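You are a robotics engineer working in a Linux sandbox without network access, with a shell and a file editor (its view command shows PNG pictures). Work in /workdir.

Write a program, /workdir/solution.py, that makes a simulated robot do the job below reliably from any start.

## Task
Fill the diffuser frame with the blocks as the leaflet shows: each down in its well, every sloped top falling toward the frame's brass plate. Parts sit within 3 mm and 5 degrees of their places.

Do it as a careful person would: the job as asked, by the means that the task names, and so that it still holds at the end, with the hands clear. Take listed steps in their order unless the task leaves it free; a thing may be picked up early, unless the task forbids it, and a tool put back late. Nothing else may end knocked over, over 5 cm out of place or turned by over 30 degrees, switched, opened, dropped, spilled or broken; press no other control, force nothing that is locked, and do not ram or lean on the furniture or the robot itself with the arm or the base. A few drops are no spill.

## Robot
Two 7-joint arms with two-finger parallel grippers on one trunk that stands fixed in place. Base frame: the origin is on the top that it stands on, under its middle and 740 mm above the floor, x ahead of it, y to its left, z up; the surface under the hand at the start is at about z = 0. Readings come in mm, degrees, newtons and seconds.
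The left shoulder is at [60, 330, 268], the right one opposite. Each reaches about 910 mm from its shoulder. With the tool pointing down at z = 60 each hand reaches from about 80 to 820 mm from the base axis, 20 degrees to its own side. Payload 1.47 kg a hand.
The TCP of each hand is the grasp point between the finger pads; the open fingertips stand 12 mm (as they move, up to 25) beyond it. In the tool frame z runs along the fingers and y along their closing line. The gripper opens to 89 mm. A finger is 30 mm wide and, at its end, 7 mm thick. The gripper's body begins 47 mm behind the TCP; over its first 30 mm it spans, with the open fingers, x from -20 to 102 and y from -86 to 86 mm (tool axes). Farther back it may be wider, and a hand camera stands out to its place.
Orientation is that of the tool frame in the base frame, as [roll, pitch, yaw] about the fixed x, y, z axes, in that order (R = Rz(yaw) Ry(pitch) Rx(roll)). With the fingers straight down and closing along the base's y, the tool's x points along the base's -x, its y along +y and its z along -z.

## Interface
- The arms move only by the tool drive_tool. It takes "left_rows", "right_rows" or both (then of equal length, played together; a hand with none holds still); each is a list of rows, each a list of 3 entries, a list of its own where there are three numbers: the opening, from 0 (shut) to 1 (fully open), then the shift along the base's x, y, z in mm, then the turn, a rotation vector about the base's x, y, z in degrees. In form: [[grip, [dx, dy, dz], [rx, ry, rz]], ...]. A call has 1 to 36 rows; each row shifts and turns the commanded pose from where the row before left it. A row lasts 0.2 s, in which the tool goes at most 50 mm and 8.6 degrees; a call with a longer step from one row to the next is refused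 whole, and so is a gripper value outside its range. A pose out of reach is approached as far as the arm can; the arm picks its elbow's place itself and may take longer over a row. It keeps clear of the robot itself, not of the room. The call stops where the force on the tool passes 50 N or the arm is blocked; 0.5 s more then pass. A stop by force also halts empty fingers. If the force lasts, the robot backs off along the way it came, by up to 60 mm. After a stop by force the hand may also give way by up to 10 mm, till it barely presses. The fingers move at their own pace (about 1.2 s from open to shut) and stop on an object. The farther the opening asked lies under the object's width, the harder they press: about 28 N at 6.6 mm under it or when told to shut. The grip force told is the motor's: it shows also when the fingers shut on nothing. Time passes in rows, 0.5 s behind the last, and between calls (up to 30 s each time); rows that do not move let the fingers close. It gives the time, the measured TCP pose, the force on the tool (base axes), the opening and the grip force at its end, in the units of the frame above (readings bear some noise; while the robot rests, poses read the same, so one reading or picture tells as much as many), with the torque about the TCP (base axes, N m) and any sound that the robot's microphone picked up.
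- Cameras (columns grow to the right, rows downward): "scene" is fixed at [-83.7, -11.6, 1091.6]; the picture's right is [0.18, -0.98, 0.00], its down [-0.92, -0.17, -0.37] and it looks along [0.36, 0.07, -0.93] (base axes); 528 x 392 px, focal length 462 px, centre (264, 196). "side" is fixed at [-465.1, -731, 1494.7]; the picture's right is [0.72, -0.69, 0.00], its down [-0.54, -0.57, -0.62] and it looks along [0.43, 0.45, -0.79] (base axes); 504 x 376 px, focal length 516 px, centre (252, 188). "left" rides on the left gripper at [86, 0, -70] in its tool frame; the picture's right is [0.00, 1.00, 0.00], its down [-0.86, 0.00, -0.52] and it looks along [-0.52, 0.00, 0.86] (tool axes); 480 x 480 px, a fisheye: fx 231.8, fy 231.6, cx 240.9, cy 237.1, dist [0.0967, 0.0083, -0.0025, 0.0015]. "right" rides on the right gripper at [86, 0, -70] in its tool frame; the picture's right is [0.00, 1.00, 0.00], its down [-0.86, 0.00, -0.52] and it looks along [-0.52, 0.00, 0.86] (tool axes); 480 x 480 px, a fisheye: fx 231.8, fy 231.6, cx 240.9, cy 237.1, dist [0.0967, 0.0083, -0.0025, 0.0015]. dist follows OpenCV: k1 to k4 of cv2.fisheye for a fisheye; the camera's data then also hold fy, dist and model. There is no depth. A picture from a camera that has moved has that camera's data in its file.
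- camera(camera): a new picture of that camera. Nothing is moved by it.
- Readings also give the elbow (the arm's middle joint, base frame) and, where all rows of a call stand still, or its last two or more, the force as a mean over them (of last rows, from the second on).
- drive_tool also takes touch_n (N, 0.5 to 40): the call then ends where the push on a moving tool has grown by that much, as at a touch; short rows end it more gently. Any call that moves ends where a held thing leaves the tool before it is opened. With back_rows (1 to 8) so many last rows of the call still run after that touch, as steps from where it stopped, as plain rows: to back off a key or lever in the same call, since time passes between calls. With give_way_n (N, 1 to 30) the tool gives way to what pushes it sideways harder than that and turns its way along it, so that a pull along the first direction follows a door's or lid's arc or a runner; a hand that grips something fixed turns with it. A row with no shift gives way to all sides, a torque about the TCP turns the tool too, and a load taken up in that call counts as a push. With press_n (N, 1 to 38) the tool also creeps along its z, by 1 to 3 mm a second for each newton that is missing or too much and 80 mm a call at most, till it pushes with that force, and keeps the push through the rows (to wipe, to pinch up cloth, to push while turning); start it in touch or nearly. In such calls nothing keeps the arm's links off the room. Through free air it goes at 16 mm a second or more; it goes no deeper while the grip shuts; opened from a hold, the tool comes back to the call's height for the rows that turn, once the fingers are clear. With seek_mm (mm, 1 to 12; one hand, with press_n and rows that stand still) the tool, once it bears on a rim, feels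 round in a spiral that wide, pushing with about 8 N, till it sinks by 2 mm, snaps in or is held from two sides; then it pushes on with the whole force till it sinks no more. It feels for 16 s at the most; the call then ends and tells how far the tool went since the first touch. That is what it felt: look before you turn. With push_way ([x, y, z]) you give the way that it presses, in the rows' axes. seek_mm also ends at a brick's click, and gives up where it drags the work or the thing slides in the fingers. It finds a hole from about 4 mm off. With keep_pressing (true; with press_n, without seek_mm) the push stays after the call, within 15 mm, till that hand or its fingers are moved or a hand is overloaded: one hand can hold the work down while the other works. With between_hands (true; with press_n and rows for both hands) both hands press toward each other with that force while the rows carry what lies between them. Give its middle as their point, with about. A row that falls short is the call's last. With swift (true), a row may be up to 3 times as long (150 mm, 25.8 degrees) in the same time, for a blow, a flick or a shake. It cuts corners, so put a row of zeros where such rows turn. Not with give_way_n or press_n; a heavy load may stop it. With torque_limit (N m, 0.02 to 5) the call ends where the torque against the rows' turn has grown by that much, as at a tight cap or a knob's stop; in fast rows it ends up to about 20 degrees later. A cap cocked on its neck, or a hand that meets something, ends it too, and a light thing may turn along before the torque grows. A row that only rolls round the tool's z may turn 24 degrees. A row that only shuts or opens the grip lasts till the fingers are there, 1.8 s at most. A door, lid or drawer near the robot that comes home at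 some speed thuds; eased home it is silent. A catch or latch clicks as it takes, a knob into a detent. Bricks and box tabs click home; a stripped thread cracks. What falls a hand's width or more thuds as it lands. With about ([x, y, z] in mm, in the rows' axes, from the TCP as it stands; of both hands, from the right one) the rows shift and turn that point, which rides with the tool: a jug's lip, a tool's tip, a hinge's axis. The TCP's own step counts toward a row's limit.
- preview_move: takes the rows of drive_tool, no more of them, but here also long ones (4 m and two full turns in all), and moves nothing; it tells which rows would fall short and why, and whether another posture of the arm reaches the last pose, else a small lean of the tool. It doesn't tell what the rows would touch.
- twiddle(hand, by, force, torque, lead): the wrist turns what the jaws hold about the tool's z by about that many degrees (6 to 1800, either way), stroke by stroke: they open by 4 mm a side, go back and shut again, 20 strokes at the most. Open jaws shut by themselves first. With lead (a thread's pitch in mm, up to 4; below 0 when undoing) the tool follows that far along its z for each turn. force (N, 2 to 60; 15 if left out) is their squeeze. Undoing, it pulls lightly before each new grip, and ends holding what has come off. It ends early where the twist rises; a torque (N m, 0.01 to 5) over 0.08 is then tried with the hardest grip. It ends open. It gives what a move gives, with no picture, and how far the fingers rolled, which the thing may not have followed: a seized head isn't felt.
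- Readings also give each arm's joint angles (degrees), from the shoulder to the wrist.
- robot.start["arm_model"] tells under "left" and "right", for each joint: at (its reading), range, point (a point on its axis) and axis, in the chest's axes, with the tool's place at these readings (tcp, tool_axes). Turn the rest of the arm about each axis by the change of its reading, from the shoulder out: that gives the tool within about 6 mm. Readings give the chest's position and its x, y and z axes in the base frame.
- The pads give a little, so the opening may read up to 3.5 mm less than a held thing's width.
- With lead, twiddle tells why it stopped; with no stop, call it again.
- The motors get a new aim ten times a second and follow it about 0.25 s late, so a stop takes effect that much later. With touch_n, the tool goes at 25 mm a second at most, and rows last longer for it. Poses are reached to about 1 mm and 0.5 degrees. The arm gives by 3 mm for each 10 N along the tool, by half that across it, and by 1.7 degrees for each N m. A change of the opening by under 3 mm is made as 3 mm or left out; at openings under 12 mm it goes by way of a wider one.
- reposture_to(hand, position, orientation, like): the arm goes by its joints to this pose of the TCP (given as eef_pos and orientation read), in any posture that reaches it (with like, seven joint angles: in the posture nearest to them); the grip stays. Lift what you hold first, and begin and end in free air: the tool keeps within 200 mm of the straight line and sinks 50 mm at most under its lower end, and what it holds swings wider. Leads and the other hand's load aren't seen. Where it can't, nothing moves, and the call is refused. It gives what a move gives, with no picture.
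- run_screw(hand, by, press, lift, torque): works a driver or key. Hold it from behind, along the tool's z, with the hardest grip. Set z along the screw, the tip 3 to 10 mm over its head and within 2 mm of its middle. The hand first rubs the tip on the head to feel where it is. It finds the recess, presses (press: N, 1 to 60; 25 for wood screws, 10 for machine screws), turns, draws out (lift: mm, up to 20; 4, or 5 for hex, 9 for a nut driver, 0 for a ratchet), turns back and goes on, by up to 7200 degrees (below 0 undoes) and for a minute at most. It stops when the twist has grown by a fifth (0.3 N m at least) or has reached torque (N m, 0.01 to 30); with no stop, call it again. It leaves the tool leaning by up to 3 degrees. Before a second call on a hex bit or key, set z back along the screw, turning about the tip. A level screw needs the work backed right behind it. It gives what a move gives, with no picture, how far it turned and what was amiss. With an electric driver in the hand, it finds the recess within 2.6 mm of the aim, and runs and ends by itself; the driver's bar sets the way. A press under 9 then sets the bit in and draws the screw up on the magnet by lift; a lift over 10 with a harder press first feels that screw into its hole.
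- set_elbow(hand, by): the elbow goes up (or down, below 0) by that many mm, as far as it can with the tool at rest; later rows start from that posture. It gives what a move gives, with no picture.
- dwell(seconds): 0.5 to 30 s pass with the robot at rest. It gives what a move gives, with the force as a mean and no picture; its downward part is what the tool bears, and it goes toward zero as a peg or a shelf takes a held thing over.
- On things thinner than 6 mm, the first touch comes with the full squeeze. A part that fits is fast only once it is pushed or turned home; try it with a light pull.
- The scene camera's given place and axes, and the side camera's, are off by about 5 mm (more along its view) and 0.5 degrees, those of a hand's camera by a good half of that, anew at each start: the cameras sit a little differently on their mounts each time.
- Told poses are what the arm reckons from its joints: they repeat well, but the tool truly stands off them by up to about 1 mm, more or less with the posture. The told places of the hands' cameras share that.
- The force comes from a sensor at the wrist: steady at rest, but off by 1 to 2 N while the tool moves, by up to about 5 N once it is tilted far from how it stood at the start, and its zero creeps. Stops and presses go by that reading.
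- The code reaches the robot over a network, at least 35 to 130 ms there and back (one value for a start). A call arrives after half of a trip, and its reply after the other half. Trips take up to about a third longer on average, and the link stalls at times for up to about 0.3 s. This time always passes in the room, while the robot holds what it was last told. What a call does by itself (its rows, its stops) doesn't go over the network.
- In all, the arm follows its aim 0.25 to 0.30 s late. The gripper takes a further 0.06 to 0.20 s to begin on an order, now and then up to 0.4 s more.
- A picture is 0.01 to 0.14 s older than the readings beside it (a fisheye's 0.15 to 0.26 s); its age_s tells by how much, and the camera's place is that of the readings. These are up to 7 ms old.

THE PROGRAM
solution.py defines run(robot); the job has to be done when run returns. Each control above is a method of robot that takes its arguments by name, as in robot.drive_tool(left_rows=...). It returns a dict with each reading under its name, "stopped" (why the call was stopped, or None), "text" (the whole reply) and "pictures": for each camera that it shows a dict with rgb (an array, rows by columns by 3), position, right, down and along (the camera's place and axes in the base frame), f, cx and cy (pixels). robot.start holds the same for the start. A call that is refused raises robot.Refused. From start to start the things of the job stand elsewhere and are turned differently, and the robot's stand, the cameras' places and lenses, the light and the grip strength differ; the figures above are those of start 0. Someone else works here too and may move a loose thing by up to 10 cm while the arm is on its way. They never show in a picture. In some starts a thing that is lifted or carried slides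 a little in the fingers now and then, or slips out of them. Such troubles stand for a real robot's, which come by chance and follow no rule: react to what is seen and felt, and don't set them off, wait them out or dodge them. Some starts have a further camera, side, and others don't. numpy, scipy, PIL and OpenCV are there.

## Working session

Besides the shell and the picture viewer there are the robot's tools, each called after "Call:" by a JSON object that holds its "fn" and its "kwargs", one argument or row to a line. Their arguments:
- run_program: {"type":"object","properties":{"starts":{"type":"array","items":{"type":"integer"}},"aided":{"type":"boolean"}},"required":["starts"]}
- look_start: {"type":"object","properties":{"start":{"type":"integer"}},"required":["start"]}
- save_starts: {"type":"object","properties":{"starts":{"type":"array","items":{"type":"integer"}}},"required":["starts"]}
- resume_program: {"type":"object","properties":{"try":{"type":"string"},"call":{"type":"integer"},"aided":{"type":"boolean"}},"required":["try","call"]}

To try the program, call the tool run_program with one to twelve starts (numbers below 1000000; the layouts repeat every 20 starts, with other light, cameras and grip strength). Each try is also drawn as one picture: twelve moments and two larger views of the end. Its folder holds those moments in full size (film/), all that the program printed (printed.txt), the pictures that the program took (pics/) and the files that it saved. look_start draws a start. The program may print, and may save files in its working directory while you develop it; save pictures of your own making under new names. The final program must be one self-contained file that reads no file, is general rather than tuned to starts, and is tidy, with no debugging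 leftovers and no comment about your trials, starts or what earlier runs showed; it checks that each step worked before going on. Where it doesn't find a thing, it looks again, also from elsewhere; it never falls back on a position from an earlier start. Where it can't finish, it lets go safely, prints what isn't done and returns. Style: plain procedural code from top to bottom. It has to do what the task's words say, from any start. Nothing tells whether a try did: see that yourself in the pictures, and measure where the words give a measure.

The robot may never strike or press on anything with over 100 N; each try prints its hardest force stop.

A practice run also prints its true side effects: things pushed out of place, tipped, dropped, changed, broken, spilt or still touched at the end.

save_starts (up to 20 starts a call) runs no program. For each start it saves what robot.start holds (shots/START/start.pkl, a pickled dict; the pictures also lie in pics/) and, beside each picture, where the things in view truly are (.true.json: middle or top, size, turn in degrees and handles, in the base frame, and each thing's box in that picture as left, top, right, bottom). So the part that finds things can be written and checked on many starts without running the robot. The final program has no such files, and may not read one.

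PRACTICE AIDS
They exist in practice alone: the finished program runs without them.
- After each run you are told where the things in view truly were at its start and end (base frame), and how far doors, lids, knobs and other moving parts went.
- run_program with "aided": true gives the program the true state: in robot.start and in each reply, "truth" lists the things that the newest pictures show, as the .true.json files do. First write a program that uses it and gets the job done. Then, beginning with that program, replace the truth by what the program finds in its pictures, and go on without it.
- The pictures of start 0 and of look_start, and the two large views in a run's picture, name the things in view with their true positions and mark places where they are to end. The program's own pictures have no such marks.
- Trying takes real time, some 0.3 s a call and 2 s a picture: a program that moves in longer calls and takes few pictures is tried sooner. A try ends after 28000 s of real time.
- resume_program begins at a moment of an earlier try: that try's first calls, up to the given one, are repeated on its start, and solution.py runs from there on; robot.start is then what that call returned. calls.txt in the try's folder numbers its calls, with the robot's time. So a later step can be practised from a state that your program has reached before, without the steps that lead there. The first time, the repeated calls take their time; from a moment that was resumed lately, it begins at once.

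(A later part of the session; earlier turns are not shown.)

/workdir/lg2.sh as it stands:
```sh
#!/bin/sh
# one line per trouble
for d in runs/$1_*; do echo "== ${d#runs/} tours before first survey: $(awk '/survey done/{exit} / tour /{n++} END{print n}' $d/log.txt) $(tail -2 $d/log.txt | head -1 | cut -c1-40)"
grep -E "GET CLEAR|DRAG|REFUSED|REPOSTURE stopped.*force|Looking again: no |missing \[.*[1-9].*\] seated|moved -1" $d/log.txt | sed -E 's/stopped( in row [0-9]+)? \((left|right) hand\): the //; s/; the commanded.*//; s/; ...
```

```bash
cd /workdir && ./lg2.sh 026 | cut -c1-220 | head -80; cat build.sh; wc -l src/*.py
```

```text
== 026_start20 tours before first survey: 1 All blocks are in their wells.
[ 106] the white block or one near it is not where it was')
== 026_start21 tours before first survey: 1 All blocks are in their wells.
[ 148] the white block or one near it is not where it was')
== 026_start22 tours before first survey: 1 All blocks are in their wells.
[ 232] the block slipped out of the left hand')
[ 712] the right arm stopped on its way: held thing left the tool
[ 850] the right hand stopped on its way up: held thing left the tool
[1038] the left hand stopped on its way up: held thing left the tool
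== 026_start23 tours before first survey: 1 All blocks are in their wells.
[ 690] the right arm stopped on its way: held thing left the tool
== 026_start25 tours before first survey: 1 All blocks are in their wells.
[ 918] the left arm stopped on its way: held thing left the tool
[ 994] the left hand stopped on its way up: held thing left the tool
[1195] the right arm stopped on its way: held thing left the tool
[1276] the right hand stopped on its way up: held thing left the tool
[1622] the right hand stopped on its way up: held thing left the tool
== 026_start28 tours before first survey: 1 All blocks are in their wells.
== 026_start30 tours before first survey: 1 All blocks are in their wells.
== 026_start31 tours before first survey: 1 All blocks are in their wells.
[ 214] the white block or one near it is not where it was')
== 026_start34 tours before first survey: 1 All blocks are in their wells.
[ 212] the right hand stopped on its way up: held thing left the tool
[ 800] the right arm stopped on its way: held thing left the tool
== 026_start39 tours before first survey: 1 All blocks are in their wells.
[ 278] the block slipped out of the left hand')
[ 649]    REFUSED reposture_to it found no way there; nothing moved {'position': [274.0, 276.0, 256.0], 'like'
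[ 769] the right arm stopped on its way: held thing left the tool
#!/bin/sh
cd /workdir; cat src/p*.py > solution.py; [ "$1" = final ] || cat devlog.py >> solution.py; python -m py_compile solution.py && python -m pyflakes solution.py 2>/dev/null | head
   60 src/p0_head.py
  319 src/p1_geom.py
  199 src/p2_motion.py
  288 src/p3_views.py
  296 src/p4_find.py
  355 src/p5_plan.py
  400 src/p6_job.py
 1917 total
```

```bash
cd /workdir && cat src/p0_head.py src/p1_geom.py
```

```text
"""Fills the diffuser frame with its blocks as the leaflet shows.

Lengths are in mm, poses are 4x4 matrices in the base frame, joint angles are in radians.
A block's own frame stands in the middle of its foot, with +y toward the high side of its top.
The diffuser frame's own frame lies in the middle of its underside, with the brass plate at -y.
So a block sits right when it is turned like the frame.
"""
import itertools

import cv2
import numpy as np
from scipy import ndimage
from scipy.sparse.csgraph import shortest_path
from scipy.spatial.transform import Rotation

HANDS = ("left", "right")

# The kit. The colours are in the order of the leaflet's steps.
COLOURS = ("white", "yellow", "red", "blue")
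COUNT = {"white": 5, "yellow": 4, "red": 3, "blue": 3}
HEIGHT = {"white": 40.0, "yellow": 65.0, "red": 90.0, "blue": 115.0}   # at the middle of the top
HALF = 20.0                 # half a block's width
SLOPE = 0.287               # of a block's top
ROWS, COLUMNS, PITCH = 3, 5, 45.2
FRAME_SIZE = np.array([254.0, 163.6, 28.0])
RIM_WIDTH, RIM_HEIGHT = 12.0, 24.0      # the dividers between the wells stand higher than the rim
WELL_FLOOR = 12.0           # above the frame's underside
MAT_SIZE = np.array([310.0, 838.0, 8.0])

# The leaflet leans on a stand. Its own frame lies in the middle of its lower edge, with +y away
# from the reader. Its panel "from above" shows the wells' colours, with the plate at the bottom.
LEAFLET_SIZE, LEAFLET_LEAN = np.array([420.0, 193.0, 265.0]), 60.0
PANEL_MIDDLE, PANEL_PITCH = np.array([126.0, 69.3]), 24.6

# The furniture, as boxes (low corner, high corner) about the middle of the mat.
DESK = ((-421, -481, -40), (369, 535, 0))
WALLS = (((-270, 530, -40), (400, 700, 1500)),
         ((364, -1500, -800), (500, 700, 1500)),
         ((45, -248, 635), (400, 700, 900)))

TRAVEL_Z = 150.0            # hands travel above this height, clear of any block
CARRY_Z = 185.0             # and above this with a block, which may slide down in the fingers
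FULL_OPENING = 89.0
NEUTRAL = np.array([93.0, 88.0, 85.0])      # how a camera shows the mat, till that is measured

now = {}                    # the newest readings
arms = {}                   # per hand: the arm's model, its opening, what it holds
mounts = {}                 # per hand camera: how it truly sits, seen from its told pose
neutrals = {}               # per camera: how it shows the grey mat
world = {}                  # what has been found: mat, frame, leaflet, plan, blocks, failed grasps


class Trouble(Exception):
    """A step did not work."""


class NoWay(Trouble):
    """An arm can't get to a pose, so that it is no use trying the same again."""


# ---------------------------------------------------------------- poses

def pose(position=(0, 0, 0), turn=(0, 0, 0)):
    """A pose, or a stack of them, from positions and rotation vectors in radians."""
    position, turn = np.broadcast_arrays(np.asarray(position, float), np.asarray(turn, float))
    result = np.tile(np.eye(4), position.shape[:-1] + (1, 1))
    matrices = Rotation.from_rotvec(turn.reshape(-1, 3).copy()).as_matrix()
    result[..., :3, :3] = matrices.reshape(position.shape[:-1] + (3, 3))
    result[..., :3, 3] = position
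    return result


def turned(axis, degrees):
    return pose(turn=np.radians(np.multiply.outer(degrees, np.eye(3)["xyz".index(axis)])))


def raised(poses, by):
    return pose(np.multiply.outer(by, [0, 0, 1.0])) @ poses


def carry(poses, points):
    """Points (..., n, 3), given in the poses' own frames, in the outer frame."""
    return points @ np.swapaxes(poses[..., :3, :3], -1, -2) + poses[..., None, :3, 3]


def turn_between(start, end):
    """The rotation vector, in base axes, that turns one pose like the other."""
    matrices = end[..., :3, :3] @ np.swapaxes(start[..., :3, :3], -1, -2)
    return Rotation.from_matrix(matrices.reshape(-1, 3, 3)).as_rotvec().reshape(matrices.shape[:-1])


def between(start, end, part):
    result = pose(turn=part * turn_between(start, end)) @ start
    result[..., :3, 3] = (1 - part) * start[..., :3, 3] + part * end[..., :3, 3]
    return result


def length(vectors):
    return np.linalg.norm(vectors, axis=-1)


def tilt(poses):
    """How far the poses' z is from upright, in degrees."""
    return np.degrees(np.arccos(np.clip(poses[..., 2, 2], -1, 1)))


def pointing_down(position, yaw, lean=0.0):
    """A tool pose; its camera stands out toward the yaw, and a lean tips the fingers that way."""
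    return pose(position) @ turned("z", yaw) @ turned("y", -np.asarray(lean)) @ turned("x", 180)


# ---------------------------------------------------------------- shapes

# A solid is convex, with six faces. Corner k has bits (x, y, z) = (4, 2, 1); face 2a + s lies
# on side s of axis a.
CORNER_BITS = np.array(list(itertools.product((0, 1), repeat=3)))
FACE_CORNERS = np.array([np.flatnonzero(CORNER_BITS[:, axis] == side)
                         for axis in range(3) for side in (0, 1)])


def box_corners(low, high):
    return np.where(CORNER_BITS, high, low).astype(float)


def block_corners(colour):
    corners = box_corners((-HALF, -HALF, 0), (HALF, HALF, HEIGHT[colour]))
    corners[:, 2] += CORNER_BITS[:, 2] * SLOPE * corners[:, 1]
    return corners


def solid(corners):
    faces = corners[FACE_CORNERS]
    normals = np.cross(faces[:, 1] - faces[:, 0], faces[:, 2] - faces[:, 0])
    normals *= (np.sign(np.sum(normals * (faces[:, 0] - corners.mean(0)), 1)) / length(normals))[:, None]
    return {"corners": corners, "normals": normals, "offsets": np.sum(normals * faces[:, 0], 1)}


def block_solid(block):
    return solid(carry(block["pose"], block_corners(block["colour"])))


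def frame_solids():
    outer = FRAME_SIZE[:2] / 2
    return [solid(carry(world["frame"], box_corners((*-half, 0), (*half, height))))
            for half, height in ((outer, RIM_HEIGHT), (outer - RIM_WIDTH, FRAME_SIZE[2]))]


MAT_CORNERS = box_corners(MAT_SIZE * (-0.5, -0.5, -1), MAT_SIZE * (0.5, 0.5, 0))


def mat_solid():
    return solid(carry(world["mat"], MAT_CORNERS))


def leaflet_solid():
    """Until the leaflet is found, the whole strip behind the mat counts as taken."""
    margin = np.array([8, 8, 5] if "leaflet" in world else [150, 25, 5])
    corners = box_corners(LEAFLET_SIZE * (-0.5, 0, 0) - margin, LEAFLET_SIZE * (0.5, 1, 1) + margin)
    corners[[1, 5], 1] += LEAFLET_SIZE[2] / np.tan(np.radians(LEAFLET_LEAN))
    return solid(carry(world.get("leaflet", behind_mat()), corners))


def behind_mat():
    return world["mat"] @ pose((MAT_SIZE[0] / 2, 0, -MAT_SIZE[2])) @ turned("z", -90)


def furniture_solid(low, high):
    return solid(carry(raised(world["mat"], -MAT_SIZE[2]), box_corners(low, high)))


def distance_to(shape, points):
    """Distance of points from a solid; below zero inside it."""
    beyond = points @ shape["normals"].T - shape["offsets"]
    return length(np.maximum(beyond, 0)) + np.minimum(beyond.max(-1), 0)


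def beads(start, end, radius, spacing):
    """Spheres (x, y, z, radius) in a row."""
    count = int(np.ceil(length(np.subtract(end, start)) / spacing)) + 1
    return np.c_[np.linspace(start, end, count), np.full(count, float(radius))]


def block_spheres(colour):
    spheres = []
    for x, y in itertools.product((-15, 0, 15), repeat=2):
        spheres.append(beads((x, y, 5), (x, y, HEIGHT[colour] + SLOPE * y - 5), 6, 16))
    return np.vstack(spheres)


def sphere_gaps(spheres, others):
    """For each set in a stack of spheres, its least distance from the other spheres."""
    a, b = spheres[..., :3], others[..., :3]
    squares = (np.sum(a * a, -1)[..., :, None] + np.sum(b * b, -1)[..., None, :]
               - 2 * a @ np.swapaxes(b, -1, -2))
    gaps = np.sqrt(np.maximum(squares, 0)) - spheres[..., :, None, 3] - others[..., None, :, 3]
    return gaps.min((-1, -2))


def solid_gaps(spheres, shapes, within=40.0):
    """For each set in a stack of spheres, its least distance from the solids, up to a bound."""
    gaps = np.full(spheres.shape[:-1], within)
    low = spheres[..., :3] - spheres[..., 3:] - within
    high = spheres[..., :3] + spheres[..., 3:] + within
    for shape in shapes:
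        near = (low[..., 2] < shape["corners"][:, 2].max()) & (high[..., 2] > shape["corners"][:, 2].min())
        for axis in (0, 1):
            near &= low[..., axis] < shape["corners"][:, axis].max()
            near &= high[..., axis] > shape["corners"][:, axis].min()
        close = spheres[near]
        gaps[near] = np.minimum(gaps[near], distance_to(shape, close[:, :3]) - close[:, 3])
    return gaps.min(-1)


def carry_spheres(poses, spheres):
    centres = carry(poses, spheres[:, :3])
    return np.concatenate([centres, np.broadcast_to(spheres[:, 3:], centres.shape[:-1] + (1,))], -1)


# ---------------------------------------------------------------- the robot's body

# The right arm's links with all joints at zero, about its foot: (link, from, to, radius).
# The left arm is its mirror image.
LINK_CAPSULES = (
    (0, (0, 0, 25), (0, 0, 155), 47), (0, (-70, 0, 38), (-70, 0, 38), 26),
    (1, (0, 0, 185), (0, 0, 268), 47), (1, (0, -8, 268), (0, 62, 268), 49),
    (2, (0, 70, 268), (0, 70, 385), 47), (2, (0, 40, 385), (0, 0, 385), 47),
    (2, (0, 0, 410), (0, 0, 480), 44),
    (3, (8, 5, 495), (35, 20, 545), 44), (3, (52, -50, 561), (52, 30, 561), 44),
    (4, (52, -68, 561), (-25, -68, 643), 50), (4, (-25, -30, 645), (-25, 0, 645), 44),
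    (4, (-25, 0, 670), (-25, 0, 745), 44),
    (5, (-25, -20, 775), (-25, -58, 860), 33), (5, (-25, -50, 903), (-25, 20, 903), 40),
    (6, (-45, 22, 900), (-101, 10, 890), 40), (6, (-101, 0, 915), (-101, 0, 990), 42))
POST = np.vstack([beads((0, 0, 20), (0, 0, 50), 52, 30), beads((-85, 0, 88), (45, 0, 88), 32, 25),
                  beads((-12, 0, 110), (-180, 0, 800), 26, 30)])
PALM = np.vstack([beads((0, -34, -68), (0, 34, -68), 22, 14), beads((0, -24, -92), (0, 24, -92), 30, 24),
                  beads((0, -12, -125), (0, 12, -125), 38, 24), [[-32, 0, -125, 22]],
                  [[88, 0, -74, 19], [70, 0, -92, 11], [55, 0, -106, 11]]])

SWIVELS = np.radians([0, -25, 25, -55, 55])     # of the upper arm about its own axis


def swing(opening):
    """The angle at which the fingers' links stand out."""
    return np.arcsin((opening / 2 - 9) / 55)


def fingertip(opening):
    """How far the fingertips stand beyond the TCP: they swing forward as they shut."""
    return 55 * np.cos(swing(opening)) - 30


def finger_spheres(opening):
    tip, inner, bend = fingertip(opening), opening / 2, swing(opening) + np.radians(30)
    finger = [beads((x, inner + 3.5, tip - 3), (x, inner + 3.5, tip - 36), 4, 7) for x in (-12, -4, 4, 12)]
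    for x in (-6, 6):
        finger.append([[x, inner + 6, tip - 20, 5], [x, inner + 8, tip - 30, 6], [x, inner + 11, tip - 39, 8],
                       [x, inner + 14, tip - 47, 11], [x, inner + 26, tip - 62, 12]])
        finger.append([[x / 2, 35 + reach * np.sin(bend), reach * np.cos(bend) - 91, radius]
                       for reach, radius in ((24, 11), (46, 8))])
    finger = np.vstack(finger)
    return np.vstack([finger, finger * (1, -1, 1, 1)])


def set_up_arm(robot, hand):
    """Keeps the arm's axes and links as they stand with all joints at zero."""
    model = robot.start["arm_model"][hand]
    chest = np.array(robot.start["chest position"])
    axes = np.array(model["axis"])
    tool = pose(np.array(model["tcp"]) + chest, Rotation.from_matrix(np.transpose(model["tool_axes"])).as_rotvec())
    arms[hand] = arm = {"points": np.array(model["point"]) + chest, "axes": axes / length(axes)[:, None],
                        "tool": tool, "limits": np.radians(model["range"]).T, "load": None,
                        "side": 1.0 if hand == "right" else -1.0, "opening": FULL_OPENING,
                        "rest": posture(hand), "passed": []}
    _, tool, points, axes = forward(hand, -np.radians([model["at"]]))
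    arm.update(tool=tool[0], points=points[0], axes=axes[0], foot=points[0, 0] * (1, 1, 0))
    links = [[] for _ in range(7)]
    for link, start, end, radius in LINK_CAPSULES:
        links[link].append(beads(start, end, radius, 30))
    around = np.radians(np.arange(0, 360, 20))
    links[0].append(np.c_[53 * np.cos(around), 53 * np.sin(around), 0 * around + 4, 0 * around + 12])
    arm["links"] = [np.vstack(link) * (1, arm["side"], 1, 1) + np.append(arm["foot"], 0) for link in links]


def forward(hand, q):
    """For a stack of postures: the links' displacements, the tool pose, the joints' points and axes."""
    arm = arms[hand]
    link = np.tile(np.eye(4), (len(q), 1, 1))
    links, points, axes = [link], [], []
    for point, axis, angle in zip(arm["points"], arm["axes"], q.T):
        points.append(link[:, :3, :3] @ point + link[:, :3, 3])
        axes.append(link[:, :3, :3] @ axis)
        cross = np.cross(np.eye(3), axis)
        turn = np.sin(angle)[:, None, None] * cross + (1 - np.cos(angle))[:, None, None] * (cross @ cross)
        step = np.tile(np.eye(4), (len(q), 1, 1))
        step[:, :3, :3] += turn
        step[:, :3, 3] = -turn @ point
        link = link @ step
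        links.append(link)
    return links, link @ arm["tool"], np.stack(points, 1), np.stack(axes, 1)


def solve(hand, goals, q, rounds, fixed=None):
    """Postures near q that put the tool at the goals, and whether they do so within the joints' ranges."""
    for _ in range(rounds):
        _, tool, points, axes = forward(hand, q)
        error = np.concatenate([(goals[:, :3, 3] - tool[:, :3, 3]) / 300, turn_between(tool, goals)], 1)
        jacobian = np.concatenate([np.cross(axes, tool[:, None, :3, 3] - points) / 300, axes], 2)
        if fixed is not None:
            jacobian[:, fixed] = 0
        square = np.swapaxes(jacobian, 1, 2) @ jacobian + 1e-3 * np.eye(6)
        step = (jacobian @ np.linalg.solve(square, error[..., None]))[..., 0]
        q = q + step / np.maximum(1, np.abs(step).max(1, keepdims=True) / 0.5)
    if fixed is not None:
        q = (q + np.pi) % (2 * np.pi) - np.pi
        q[:, 3] %= 2 * np.pi
    low, high = arms[hand]["limits"]
    spare = np.radians([6, 6, 6, 2, 6, 6, 6])
    wrist_bent = q[:, 5] > np.radians(12)
    return q, (length(error) < 0.004) & wrist_bent & np.all((q > low + spare) & (q < high - spare), 1)


def postures(hand, goals):
    """Elbow-up postures for the goals, one for each swivel of the upper arm: (q, which goal)."""
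    which = np.repeat(np.arange(len(goals)), len(SWIVELS))
    goals, swivel = goals[which], np.tile(SWIVELS, len(goals))
    wrist = goals[:, :3, 3] - 220 * goals[:, :3, 2] - arms[hand]["foot"]
    q = np.tile(np.radians([0, -15, 0, 130, 0, 65, 0]), (len(goals), 1))
    q[:, 0] = arms[hand]["side"] * np.arctan2(wrist[:, 1], wrist[:, 0]) - swivel
    q[:, 2] = swivel
    _, tool, _, axes = forward(hand, q)
    q[:, 6] = np.sum(turn_between(tool, goals) * axes[:, 6], 1)
    q, good = solve(hand, goals, q, 16, fixed=2)
    return q[good], which[good]


def follow(hand, q, start, end):
    """The postures (steps, n, 7) along straight tool moves, and whether the arm can make them."""
    steps = 1 + int(max(length(end[:, :3, 3] - start[:, :3, 3]).max() / 20,
                        length(turn_between(start, end)).max() / 0.12))
    path, good = [q], np.ones(len(q), bool)
    for part in np.arange(1, steps + 1) / steps:
        q, reached = solve(hand, between(start, end, part), q, 4)
        good &= reached & (np.abs(q - path[-1]).max(1) < 0.35)
        path.append(q)
    return np.array(path[1:]), good


def hand_spheres(opening, load=None):
    """The gripper, and the block that it holds, in the tool frame."""
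    parts = [PALM + (0, 0, 0, 2), finger_spheres(opening)]
    if load:
        parts.append(carry_spheres(load["grip"], block_spheres(load["colour"])))
    return np.vstack(parts)


def body_spheres(hand, q, opening, load=None):
    """For a stack of postures, the spheres of links 0 to 6 and of the hand."""
    links, tool, _, _ = forward(hand, q)
    parts = [carry_spheres(link, spheres) for link, spheres in zip(links, arms[hand]["links"])]
    return parts + [carry_spheres(tool, hand_spheres(opening, load))]


def other(hand):
    return HANDS[1 - HANDS.index(hand)]


def posture(hand):
    return np.radians(now[hand + "_joint angles"])


def tool_pose(hand):
    turn = Rotation.from_euler("xyz", now[hand + "_orientation"], degrees=True)
    return pose(now[hand + "_eef_pos"], turn.as_rotvec())


def arm_spheres(hand, q):
    return np.concatenate(body_spheres(hand, q[None], arms[hand]["opening"]), 1)[0]
```

```bash
cd /workdir && cat src/p2_motion.py src/p3_views.py
```

```text
# ---------------------------------------------------------------- keeping clear

def room_solids(floor):
    boxes = WALLS + (((-1500, -1500, -500), (1500, 1500, floor)),)
    return [furniture_solid(*box) for box in boxes] + [leaflet_solid()]


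def block_solids(without=None):
    return [block_solid(block) for block in world["blocks"] if block is not without]


def scene_solids(without=None):
    return frame_solids() + block_solids(without)


def obstacles(without=None):
    """The solids that a hand has to keep clear of at its work."""
    return room_solids(0) + [mat_solid()] + scene_solids(without)


def travel_height(load):
    return CARRY_Z if load else TRAVEL_Z


def travel_bounds(load):
    """The solids that a hand has to keep clear of on its way."""
    return room_solids(travel_height(load) - 10)


def clearance(hand, q, opening, shapes, load=None):
    """For a stack of postures, the room to spare with the other arm at rest; below zero is too little."""
    strangers = np.vstack([POST, arm_spheres(other(hand), arms[other(hand)]["rest"]) + (0, 0, 0, 35)])
    spare = []
    for first in range(0, len(q), 100):
        parts = body_spheres(hand, q[first:first + 100], opening, load)
        open_hand = carry_spheres(forward(hand, q[first:first + 100])[1], hand_spheres(FULL_OPENING))
        trunk, moving = np.concatenate(parts[:3], 1), np.concatenate(parts[1:], 1)
        low, high = moving[..., :3].min((0, 1)) - 200, moving[..., :3].max((0, 1)) + 200
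        near = np.all((strangers[:, :3] > low) & (strangers[:, :3] < high), 1)
        near[0] = True
        spare.append(np.min([
            solid_gaps(np.concatenate(parts[2:5], 1), shapes) - 22,
            solid_gaps(np.concatenate(parts[5:7], 1), shapes) - 14,
            solid_gaps(parts[7], shapes) - 1,
            sphere_gaps(moving, strangers[near]) - 16,
            sphere_gaps(np.concatenate(parts[5:], 1), trunk) - 15,
            sphere_gaps(open_hand, trunk) - 28,
            sphere_gaps(parts[7], np.concatenate(parts[3:6], 1)) - 10], 0))
    return np.concatenate(spare) if spare else np.zeros(0)


def joint_line(start, end):
    return np.linspace(start, end, 2 + int(length((end - start) * (1, 1, 1, 1, 0.7, 0.7, 0.4)) / 0.045))


def find_route(hand, goal, seed):
    """Postures to pass on the way to the goal, with straight moves of the joints between them."""
    start, arm = posture(hand), arms[hand]
    shapes = travel_bounds(arm["load"])

    def spare(q):
        return clearance(hand, q, arm["opening"], shapes, arm["load"])

    needed = min(3.0, spare(np.array([start, goal])).min() - 2)
    if spare(joint_line(start, goal)).min() > needed:
        return [goal]
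    random = np.random.default_rng(seed)
    along, inward, pull, scatter = random.uniform(0, 1, (4, 800, 1))
    folded = np.radians([0, -30, 0, 125, 0, 85, 0]) + inward * np.radians([0, -30, 0, 40, 0, -10, 0])
    nodes = start + along * (goal - start)
    nodes += np.sqrt(pull) * (folded - nodes) * (0, 1, 1, 1, 1, 1, 0)
    nodes += (0.04 + 0.4 * scatter ** 2) * random.normal(0, 1, nodes.shape) * (1, 1, 1, 1, 1, 1, 2)
    nodes = np.clip(nodes, arm["limits"][0] + 0.1, arm["limits"][1] - 0.1)
    nodes = np.vstack([start, goal, *arm["passed"][-10:], nodes[spare(nodes) > 12][:120 + 40 * seed]])
    costs = length((nodes[:, None] - nodes) * (1, 1, 1, 1, 0.6, 0.6, 0.4)) ** 1.15 + 0.4
    costs[0, 1] = costs[1, 0] = np.inf
    checked = set()
    for _ in range(200 + 100 * seed):
        total, before = shortest_path(costs, indices=1, return_predecessors=True)
        if not np.isfinite(total[0]):
            break
        route = [0]
        while route[-1] != 1:
            route.append(before[route[-1]])
        for a, b in zip(route, route[1:]):
            if (a, b) not in checked and spare(joint_line(nodes[a], nodes[b])).min() <= needed:
                costs[a, b] = costs[b, a] = np.inf
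                break
            checked.add((a, b))
        else:
            return list(nodes[route[1:]])
    return None


# ---------------------------------------------------------------- moving

def read(reply):
    now.update({name: value for name, value in reply.items() if name != "pictures"})
    return reply


def grip_value(hand):
    return 0.0 if arms[hand]["load"] else arms[hand]["opening"] / FULL_OPENING


def rows_to(hand, goal, step):
    start = tool_pose(hand)
    shift, turn = goal[:3, 3] - start[:3, 3], np.degrees(turn_between(start, goal))
    count = int(np.ceil(max(length(shift) / step, length(turn) / 6, 1)))
    return [[grip_value(hand), list(shift / count), list(turn / count)]] * count


def drive(robot, hand, goal, step=35.0, **options):
    """Moves the tool straight to the goal. Returns why it stopped short, or None."""
    rows = rows_to(hand, goal, step)
    for first in range(0, len(rows), 36):
        stopped = read(robot.drive_tool(**{hand + "_rows": rows[first:first + 36]}, **options))["stopped"]
        if stopped:
            return stopped
    return None


def set_fingers(robot, hand, opening):
    rows = [[opening / FULL_OPENING, [0, 0, 0], [0, 0, 0]]] * 2
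    read(robot.drive_tool(**{hand + "_rows": rows}))
    arms[hand]["opening"] = opening or 2 * HALF


def rise(robot, hand):
    """Takes the hand and its load straight up to travelling height."""
    tool = tool_pose(hand)
    spheres = carry_spheres(tool, hand_spheres(arms[hand]["opening"], arms[hand]["load"]))
    short = travel_height(arms[hand]["load"]) + 4 - (spheres[:, 2] - spheres[:, 3]).min()
    stopped = short > 8 and drive(robot, hand, raised(tool, short), step=20)
    if stopped:
        raise Trouble(f"the {hand} hand stopped on its way up: {stopped}")


def short_hops(hand, start, end, halvings):
    """Splits a move of the joints so many times, and on till in each hop the tool stays near the straight line."""
    places = forward(hand, np.linspace(start, end, 11))[1][:, :3, 3]
    bow = length(places - np.linspace(places[0], places[-1], 11)).max()
    sag = min(places[0, 2], places[-1, 2]) - places[:, 2].min()
    if bow < 110 and sag < 30 and halvings <= 0:
        return [end]
    half = (start + end) / 2
    return short_hops(hand, start, half, halvings - 1) + short_hops(hand, half, end, halvings - 1)


def travel(robot, hand, goal):
    """Takes the arm to a posture through free air. Only one arm is away from its rest at a time."""
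    if np.abs(posture(other(hand)) - arms[other(hand)]["rest"]).max() > 0.05:
        park(robot, other(hand))
    rise(robot, hand)
    for attempt in range(4):
        try:
            for node in find_route(hand, goal, attempt) or ():
                for hop in short_hops(hand, posture(hand), node, min(attempt, 2)):
                    arms[hand]["passed"].append(hop)
                    tool = forward(hand, hop[None])[1][0]
                    angles = Rotation.from_matrix(tool[:3, :3]).as_euler("xyz", degrees=True)
                    reply = read(robot.reposture_to(hand=hand, position=list(tool[:3, 3]),
                                                    orientation=list(angles), like=list(np.degrees(hop))))
                    if reply["stopped"]:
                        raise Trouble(f"the {hand} arm stopped on its way: {reply['stopped']}")
        except robot.Refused:
            continue
        astray = length((arm_spheres(hand, posture(hand)) - arm_spheres(hand, goal))[:, :3])
        if astray.max() < 60 and astray[-1] < 8:
            return
    raise NoWay(f"no way found for the {hand} arm")


def travel_to(robot, hand, goals):
    """Takes the tool to the first of these poses that the arm can get to."""
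    arm = arms[hand]
    q, which = postures(hand, np.reshape(goals, (-1, 4, 4)))
    spare = clearance(hand, q, arm["opening"], travel_bounds(arm["load"]), arm["load"])
    cost = 3 * which + np.abs(q[:, 2]) - np.minimum(spare, 20) / 10
    usable = [index for index in np.argsort(cost) if spare[index] > 3]
    if not usable:
        raise NoWay(f"the {hand} arm can't take up that pose")
    travel(robot, hand, q[usable[0]])


def around_foot(hand, azimuth, radius, height, lean=0.0):
    """A pose that looks back at the arm's own foot; the azimuth counts toward the robot's middle."""
    yaw = arms[hand]["side"] * np.asarray(azimuth, float)
    return pose(arms[hand]["foot"]) @ turned("z", yaw) @ pointing_down((radius, 0, height), 0, lean)


def park(robot, hand):
    """Takes an arm out of the way, to where it then rests."""
    try:
        travel_to(robot, hand, around_foot(hand, [-15, 0, 10], 230, 340))
    finally:
        arms[hand]["rest"] = posture(hand)


# ---------------------------------------------------------------- pictures

LENS_REACH, PALM_EDGE = 1.17, 0.58      # where a hand camera's picture ends, in focal lengths
YELLOWEST_WHITE = 0.27                  # what is yellower than this is rather the desk's wood


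def eye(view):
    """The camera's pose, corrected by what has been learned about its mount."""
    return view["told"] @ mounts.get(view["camera"], np.eye(4))


def project(view, points):
    """The pixels at which points of the base frame show."""
    camera = eye(view)
    local = (points - camera[:3, 3]) @ camera[:3, :3]
    radius = np.hypot(local[..., 0], local[..., 1]) + 1e-9
    angle = np.minimum(np.arctan2(radius, local[..., 2]), 1.45)
    if view["dist"] is None:
        bent = np.tan(angle)
    else:
        bent = angle * np.polyval(np.append(view["dist"][::-1], 1), angle * angle)
    return view["centre"] + view["focal"] * local[..., :2] * (bent / radius)[..., None]


def sample(image, pixels):
    """The image's values at the pixels; zero outside it."""
    shape = pixels.shape[:-1]
    count = int(np.prod(shape))
    where = np.zeros((count // 1024 + 1, 1024, 2), np.float32)
    where.reshape(-1, 2)[:count] = pixels.reshape(-1, 2)
    values = cv2.remap(image, where, None, cv2.INTER_LINEAR)
    return values.reshape((-1,) + image.shape[2:])[:count].reshape(shape + image.shape[2:])


def robot_depth(view):
    """For each pixel, how far away it meets the robot; zero where the lens shows nothing."""
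    camera = eye(view)
    spheres = np.vstack([POST] + [arm_spheres(hand, posture(hand)) for hand in HANDS])
    rays = spheres[:, :3] - camera[:3, 3]
    distance = length(rays)
    ahead = (distance > spheres[:, 3] + 25) & (rays @ camera[:3, 2] > 0.2 * distance - spheres[:, 3])
    order = np.flatnonzero(ahead)[np.argsort(-distance[ahead])]
    rays, distance = rays[order] / distance[order, None], distance[order]
    spread = np.tan(np.arcsin((spheres[order, 3] + distance / 100) / distance))
    first = np.cross(rays, camera[:3, 0] + 0.01)
    first /= length(first)[:, None]
    around = np.radians(np.arange(0, 360, 30))[:, None, None]
    rims = rays + spread[:, None] * (np.cos(around) * first + np.sin(around) * np.cross(rays, first))
    depth = np.full(view["image"].shape[:2], 5000, np.float32)
    for outline, far in zip(project(view, camera[:3, 3] + rims).swapaxes(0, 1), distance):
        cv2.fillConvexPoly(depth, np.int32(np.round(outline)), far)
    if view["dist"] is not None:
        aside = (np.moveaxis(np.indices(depth.shape)[::-1], 0, -1) - view["centre"]) / view["focal"]
        depth[(length(aside) > LENS_REACH) | (aside[..., 1] > PALM_EDGE)] = 0
    depth[[0, 1, -2, -1]] = depth[:, [0, 1, -2, -1]] = 0
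    return depth


def in_sight(view, points, shapes=()):
    """Which points are in the picture, and hidden neither by the robot nor by the solids."""
    origin = eye(view)[:3, 3]
    rays = points - origin
    seen = sample(view["depth"], np.round(project(view, points))) > length(rays)
    for shape in shapes:
        rate = rays[seen] @ shape["normals"].T + 1e-9
        part = (shape["offsets"] + 0.7 - shape["normals"] @ origin) / rate
        enters, leaves = np.where(rate < 0, part, 0).max(-1), np.where(rate > 0, part, 9).min(-1)
        seen[seen] = (enters > leaves) | (enters > 1 - 3.5 / length(rays[seen]))
    return seen


def grid(*axes):
    return np.stack(np.meshgrid(*axes, indexing="ij"), -1)


def balance(view):
    """Takes the colour of the grey mat as the camera's neutral."""
    points = carry(world["mat"], grid(np.arange(-140, 141, 10), np.arange(-400, 401, 10), [0]).reshape(-1, 3))
    values = sample(view["image"], project(view, points[in_sight(view, points)])) + 1
    values = values[np.abs(np.diff(np.log(values / NEUTRAL))).max(1) < 0.13]
    if len(values) > 60:
        neutrals[view["camera"]] = np.median(values, 0)


def tint(view, values):
    """How much redder, yellower and lighter than the mat these colours are, as logarithms."""
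    logs = np.log((values / neutrals.get(view["camera"], NEUTRAL) + 0.08) / 1.08).astype(np.float32)
    return logs[..., 0] - logs[..., 1], logs[..., 1] - logs[..., 2], logs[..., 1]


def evidence(view, yellowest=YELLOWEST_WHITE):
    """Per kind of surface, a map from -1 (surely not that) to 1 (surely that)."""
    red, yellow, light = tint(view, view["image"])
    warm = red + yellow
    margins = {
        "white": [np.maximum((yellow - 0.065) / 0.03, (light - 0.4) / 0.1), (yellowest - yellow) / 0.04,
                  (0.035 - red + yellow) / 0.03, (light + 0.55) / 0.15],
        "yellow": [(yellow - 0.62) / 0.1, (0.22 + 0.3 * yellow - red) / 0.05],
        "red": [(red - 0.25 * yellow - 0.5) / 0.12],
        "blue": [(-0.13 - warm) / 0.08],
        "mat": [(0.17 - np.abs(warm)) / 0.06, (0.5 - light) / 0.1, (light + 0.8) / 0.2],
        "frame": [(red - 0.1) / 0.04, np.maximum(red - yellow + 0.02, -0.1 - 0.5 * light) / 0.05]}
    return {name: np.clip(np.min(parts, 0), -1, 1) for name, parts in margins.items()}


def make_view(camera, picture):
    """A picture with its camera's data, where the robot shows in it, and what its colours stand for."""
    told = pose(picture["position"])
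    told[:3, :3] = Rotation.from_matrix(np.transpose([picture[k] for k in ("right", "down", "along")])).as_matrix()
    fisheye = picture.get("model") == "fisheye"
    view = {"camera": camera, "told": told, "dist": np.array(picture["dist"]) if fisheye else None,
            "focal": np.array([picture["f"], picture.get("fy", picture["f"])]),
            "centre": np.array([picture["cx"], picture["cy"]]),
            "image": cv2.GaussianBlur(picture["rgb"].astype(np.float32), (0, 0), 0.7)}
    view["depth"] = robot_depth(view)
    if "mat" in world:
        balance(view)
    view["evidence"] = evidence(view)
    return view


def look(robot, camera):
    """A picture, taken once the arm has come to rest."""
    read(robot.dwell(seconds=0.5))
    return make_view(camera, read(robot.camera(camera=camera))["pictures"][camera])


# ---------------------------------------------------------------- fitting a body's edges to pictures

OFFSETS = np.arange(-9, 9.1, 0.5)       # pixels searched across an edge, from inside to outside


def edge_model(corners, spacing):
    """Points on a solid's edges, with the edges' directions and the normals of the faces that meet there."""
    normals = solid(corners)["normals"]
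    points, directions, faces = [], [], []
    for axis in range(3):
        for start in np.flatnonzero(CORNER_BITS[:, axis] == 0):
            run = corners[start + (4, 2, 1)[axis]] - corners[start]
            count = int(length(run) / spacing)
            points += list(corners[start] + np.outer(np.linspace(0.5, count - 0.5, count) / count, run))
            directions += [run / length(run)] * count
            faces += [normals[[2 * k + CORNER_BITS[start, k] for k in range(3) if k != axis]]] * count
    return {"points": np.array(points), "directions": np.array(directions), "faces": np.array(faces),
            "ridge": np.zeros(len(points), bool), "middle": corners.mean(0)}


def block_model(colour):
    """The edges are bevelled, so they show a little inside the block's full size."""
    return edge_model(block_corners(colour) + np.where(CORNER_BITS, (-0.1, -0.1, -0.9), (0.1, 0.1, 0.4)), 4.0)


def frame_model():
    """The rim's outer edges, and the ridges of the dividers, which stand higher than the rim."""
    model = edge_model(box_corners((-126.6, -81.5, 0), (126.6, 81.5, 23.3)), 5.0)
    for axis, (lines, wells) in enumerate(((ROWS, COLUMNS), (COLUMNS, ROWS))):
        along = np.add.outer(np.arange(wells) - (wells - 1) / 2, np.linspace(-0.33, 0.33, 6)).ravel()
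        places = PITCH * grid(along, np.arange(lines + 1) - lines / 2).reshape(-1, 2)[:, ::1 - 2 * axis]
        count = len(places)
        ridges = {"points": np.c_[places, np.full(count, 26.9)], "ridge": np.ones(count, bool),
                  "directions": np.tile(np.eye(3)[axis], (count, 1)), "faces": np.tile([0, 0, 1], (count, 2, 1))}
        model.update({name: np.concatenate([model[name], part]) for name, part in ridges.items()})
    return model


MODELS = {colour: block_model(colour) for colour in COLOURS}
MODELS.update(frame=frame_model(), mat=edge_model(MAT_CORNERS, 15.0))


def find_edges(view, kind, at, shapes):
    """Looks across each visible edge point of a body for steps in the picture. Returns the points,
    how many pixels a shift of theirs moves the edge, and the steps' offsets and strengths."""
    model, origin = MODELS[kind], eye(view)[:3, 3]
    points = carry(at, model["points"])
    toward = (origin - points) / length(origin - points)[:, None]
    facing = np.einsum("nfk,nk->nf", model["faces"] @ at[:3, :3].T, toward)
    outline = facing.min(1) < 0
    use = (facing.max(1) > 0.06) & (outline | (facing.min(1) > 0.12))
    use[use] = in_sight(view, points[use], shapes)
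    if use.sum() < 4:
        return None
    points, outline = points[use], outline[use]
    pixels = project(view, points)
    rates = project(view, points[:, None] + np.eye(3)) - pixels[:, None]
    along = np.einsum("nk,nkp->np", model["directions"][use] @ at[:3, :3].T, rates)
    along /= length(along)[:, None] + 1e-9
    across = along[:, ::-1] * (1, -1)
    across *= np.sign(np.sum(across * (pixels - project(view, carry(at, model["middle"][None]))), 1))[:, None]
    lines = pixels[:, None] + OFFSETS[:, None] * across[:, None]
    colours = np.mean([sample(view["image"], lines + aside * along[:, None]) for aside in (-1.3, 0, 1.3)], 0)
    light = colours.mean(-1)
    bright = np.maximum(-8 * ndimage.gaussian_filter1d(light, 1.8, order=2), 0)
    steps = np.where(model["ridge"][use, None], bright[:, 1:-1], length(colours[:, 2:] - colours[:, :-2]))
    steps /= light[:, 1:-1] + 25
    before, middle, after = steps[:, :-2], steps[:, 1:-1], steps[:, 2:]
    peak = (middle > before) & (middle >= after)
    offsets = OFFSETS[2:-2] + 0.25 * peak * (after - before) / np.maximum(2 * middle - before - after, 1e-6)
    strengths = peak * middle ** 2 / (middle ** 2 + 0.06 ** 2)
    # A true edge has the body's colour on its inner side; on its outer side only where it is a crease.
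    own = (1 + sample(view["evidence"][kind], lines)) / 2
    inner, outer = own[:, np.maximum(np.arange(-2, len(OFFSETS) - 6), 0)], np.roll(own, -4, 1)[:, 2:-2]
    strengths *= (0.15 + 0.85 * inner) * np.where(outline[:, None], 1 - 0.6 * outer, 0.3 + 0.7 * outer)
    return points, np.einsum("nkp,np->nk", rates, across), offsets, strengths


def agreement(offsets, strengths, shifts, width):
    return strengths * np.exp(-0.5 * ((offsets - shifts[:, None]) / width) ** 2)


def best_change(jacobian, offsets, strengths, drift, spread, widths):
    """The change of the unknowns that lays the edges on the steps, against a prior of that spread."""
    change = np.zeros(jacobian.shape[1])
    for width in widths:
        weights = agreement(offsets, strengths, jacobian @ change, width)
        total = weights.sum(1) + 1e-9
        trust = total / (total + 0.25) / (0.5 + width) ** 2
        change = np.linalg.solve((jacobian.T * trust) @ jacobian + np.diag(spread ** -2.0),
                                 jacobian.T @ (trust * (weights * offsets).sum(1) / total) - drift / spread ** 2)
    return change


def twist_rates(points, pulls, about):
    """Pixels of edge shift per mm along, and per degree about, the axes of a pose."""
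    turning = np.radians(np.cross(points - about[:3, 3], pulls))
    return np.hstack([pulls @ about[:3, :3], turning @ about[:3, :3]])


def twisted(change):
    return pose(change[:3], np.radians(change[3:]))


WIDTHS = ((4, 4, 3, 3, 2.2, 2.2), (3, 2.2, 1.6, 1.6, 1.2, 1.2), (1.2, 0.9, 0.7, 0.7))


def fit(kind, start, views, spread, shapes=(), axes=None, riders=()):
    """Moves a body, with the blocks that ride on it, from a first guess onto its edges in the views.
    The spread tells how far it may be off along and about the axes. Returns its pose, the mean
    agreement and the number of points seen."""
    about = np.eye(4) if axes is None else axes.copy()
    about[:3, 3] = carry(start, MODELS[kind]["middle"][None])[0]
    at, drift = start, np.zeros(6)
    for widths in WIDTHS:
        moved = [dict(rider, pose=at @ np.linalg.inv(start) @ rider["pose"]) for rider in riders]
        solids = [block_solid(rider) for rider in moved] + list(shapes)
        parts = [(rider["colour"], rider["pose"], solids[:k] + solids[k + 1:]) for k, rider in enumerate(moved)]
        found = [find_edges(view, *part) for view in views for part in parts + [(kind, at, solids)]]
        found = [edges for edges in found if edges]
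        if not found:
            return start, 0.0, 0
        points, pulls, offsets, strengths = map(np.concatenate, zip(*found))
        jacobian = twist_rates(points, pulls, about)
        change = best_change(jacobian, offsets, strengths, drift, np.array(spread, float), widths)
        drift = drift + change
        at = about @ twisted(drift) @ np.linalg.inv(about) @ start
    return at, agreement(offsets, strengths, jacobian @ change, 0.9).max(1).mean(), len(points)


def calibrate(views):
    """Learns how the hand cameras sit on their mounts, from the frame and the blocks that stand upright."""
    frame = {"colour": "frame", "pose": world["frame"]}
    bodies = [frame] + [block for block in world["blocks"] if tilt(block["pose"]) < 0.5]
    spread = np.array([3, 3, 3, 0.4, 0.4, 0.4] * 2 + [10, 10, 0.01, 0.01, 0.01, 5] * len(bodies))
    drift = np.zeros(len(spread))
    for index, hand in enumerate(HANDS):
        mount = mounts.get(hand, np.eye(4))
        drift[6 * index:6 * index + 6] = *mount[:3, 3], *np.degrees(turn_between(np.eye(4), mount))
    for widths in WIDTHS[1:] * 2 if mounts else ((6, 6, 5, 5, 4, 4),) + WIDTHS + WIDTHS[1:]:
        rows = []
        abouts = [pose(body["pose"][:3, 3]) for body in bodies]
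        for index, body in enumerate(bodies):
            shapes = block_solids(body)
            for view in views:
                edges = find_edges(view, body["colour"], body["pose"], shapes)
                if edges:
                    points, pulls, offsets, strengths = edges
                    jacobian = np.zeros((len(points), len(bodies) + 2, 6))
                    jacobian[:, HANDS.index(view["camera"])] = -twist_rates(points, pulls, eye(view))
                    jacobian[:, index + 2] = twist_rates(points, pulls, abouts[index])
                    rows.append((jacobian.reshape(len(points), -1), offsets, strengths))
        change = best_change(*map(np.concatenate, zip(*rows)), drift, spread, widths)
        drift += change
        for hand, part in zip(HANDS, drift.reshape(-1, 6)):
            mounts[hand] = twisted(part)
        for body, about, part in zip(bodies, abouts, change.reshape(-1, 6)[2:]):
            body["pose"] = about @ twisted(part) @ np.linalg.inv(about) @ body["pose"]
    world["frame"] = frame["pose"]
```

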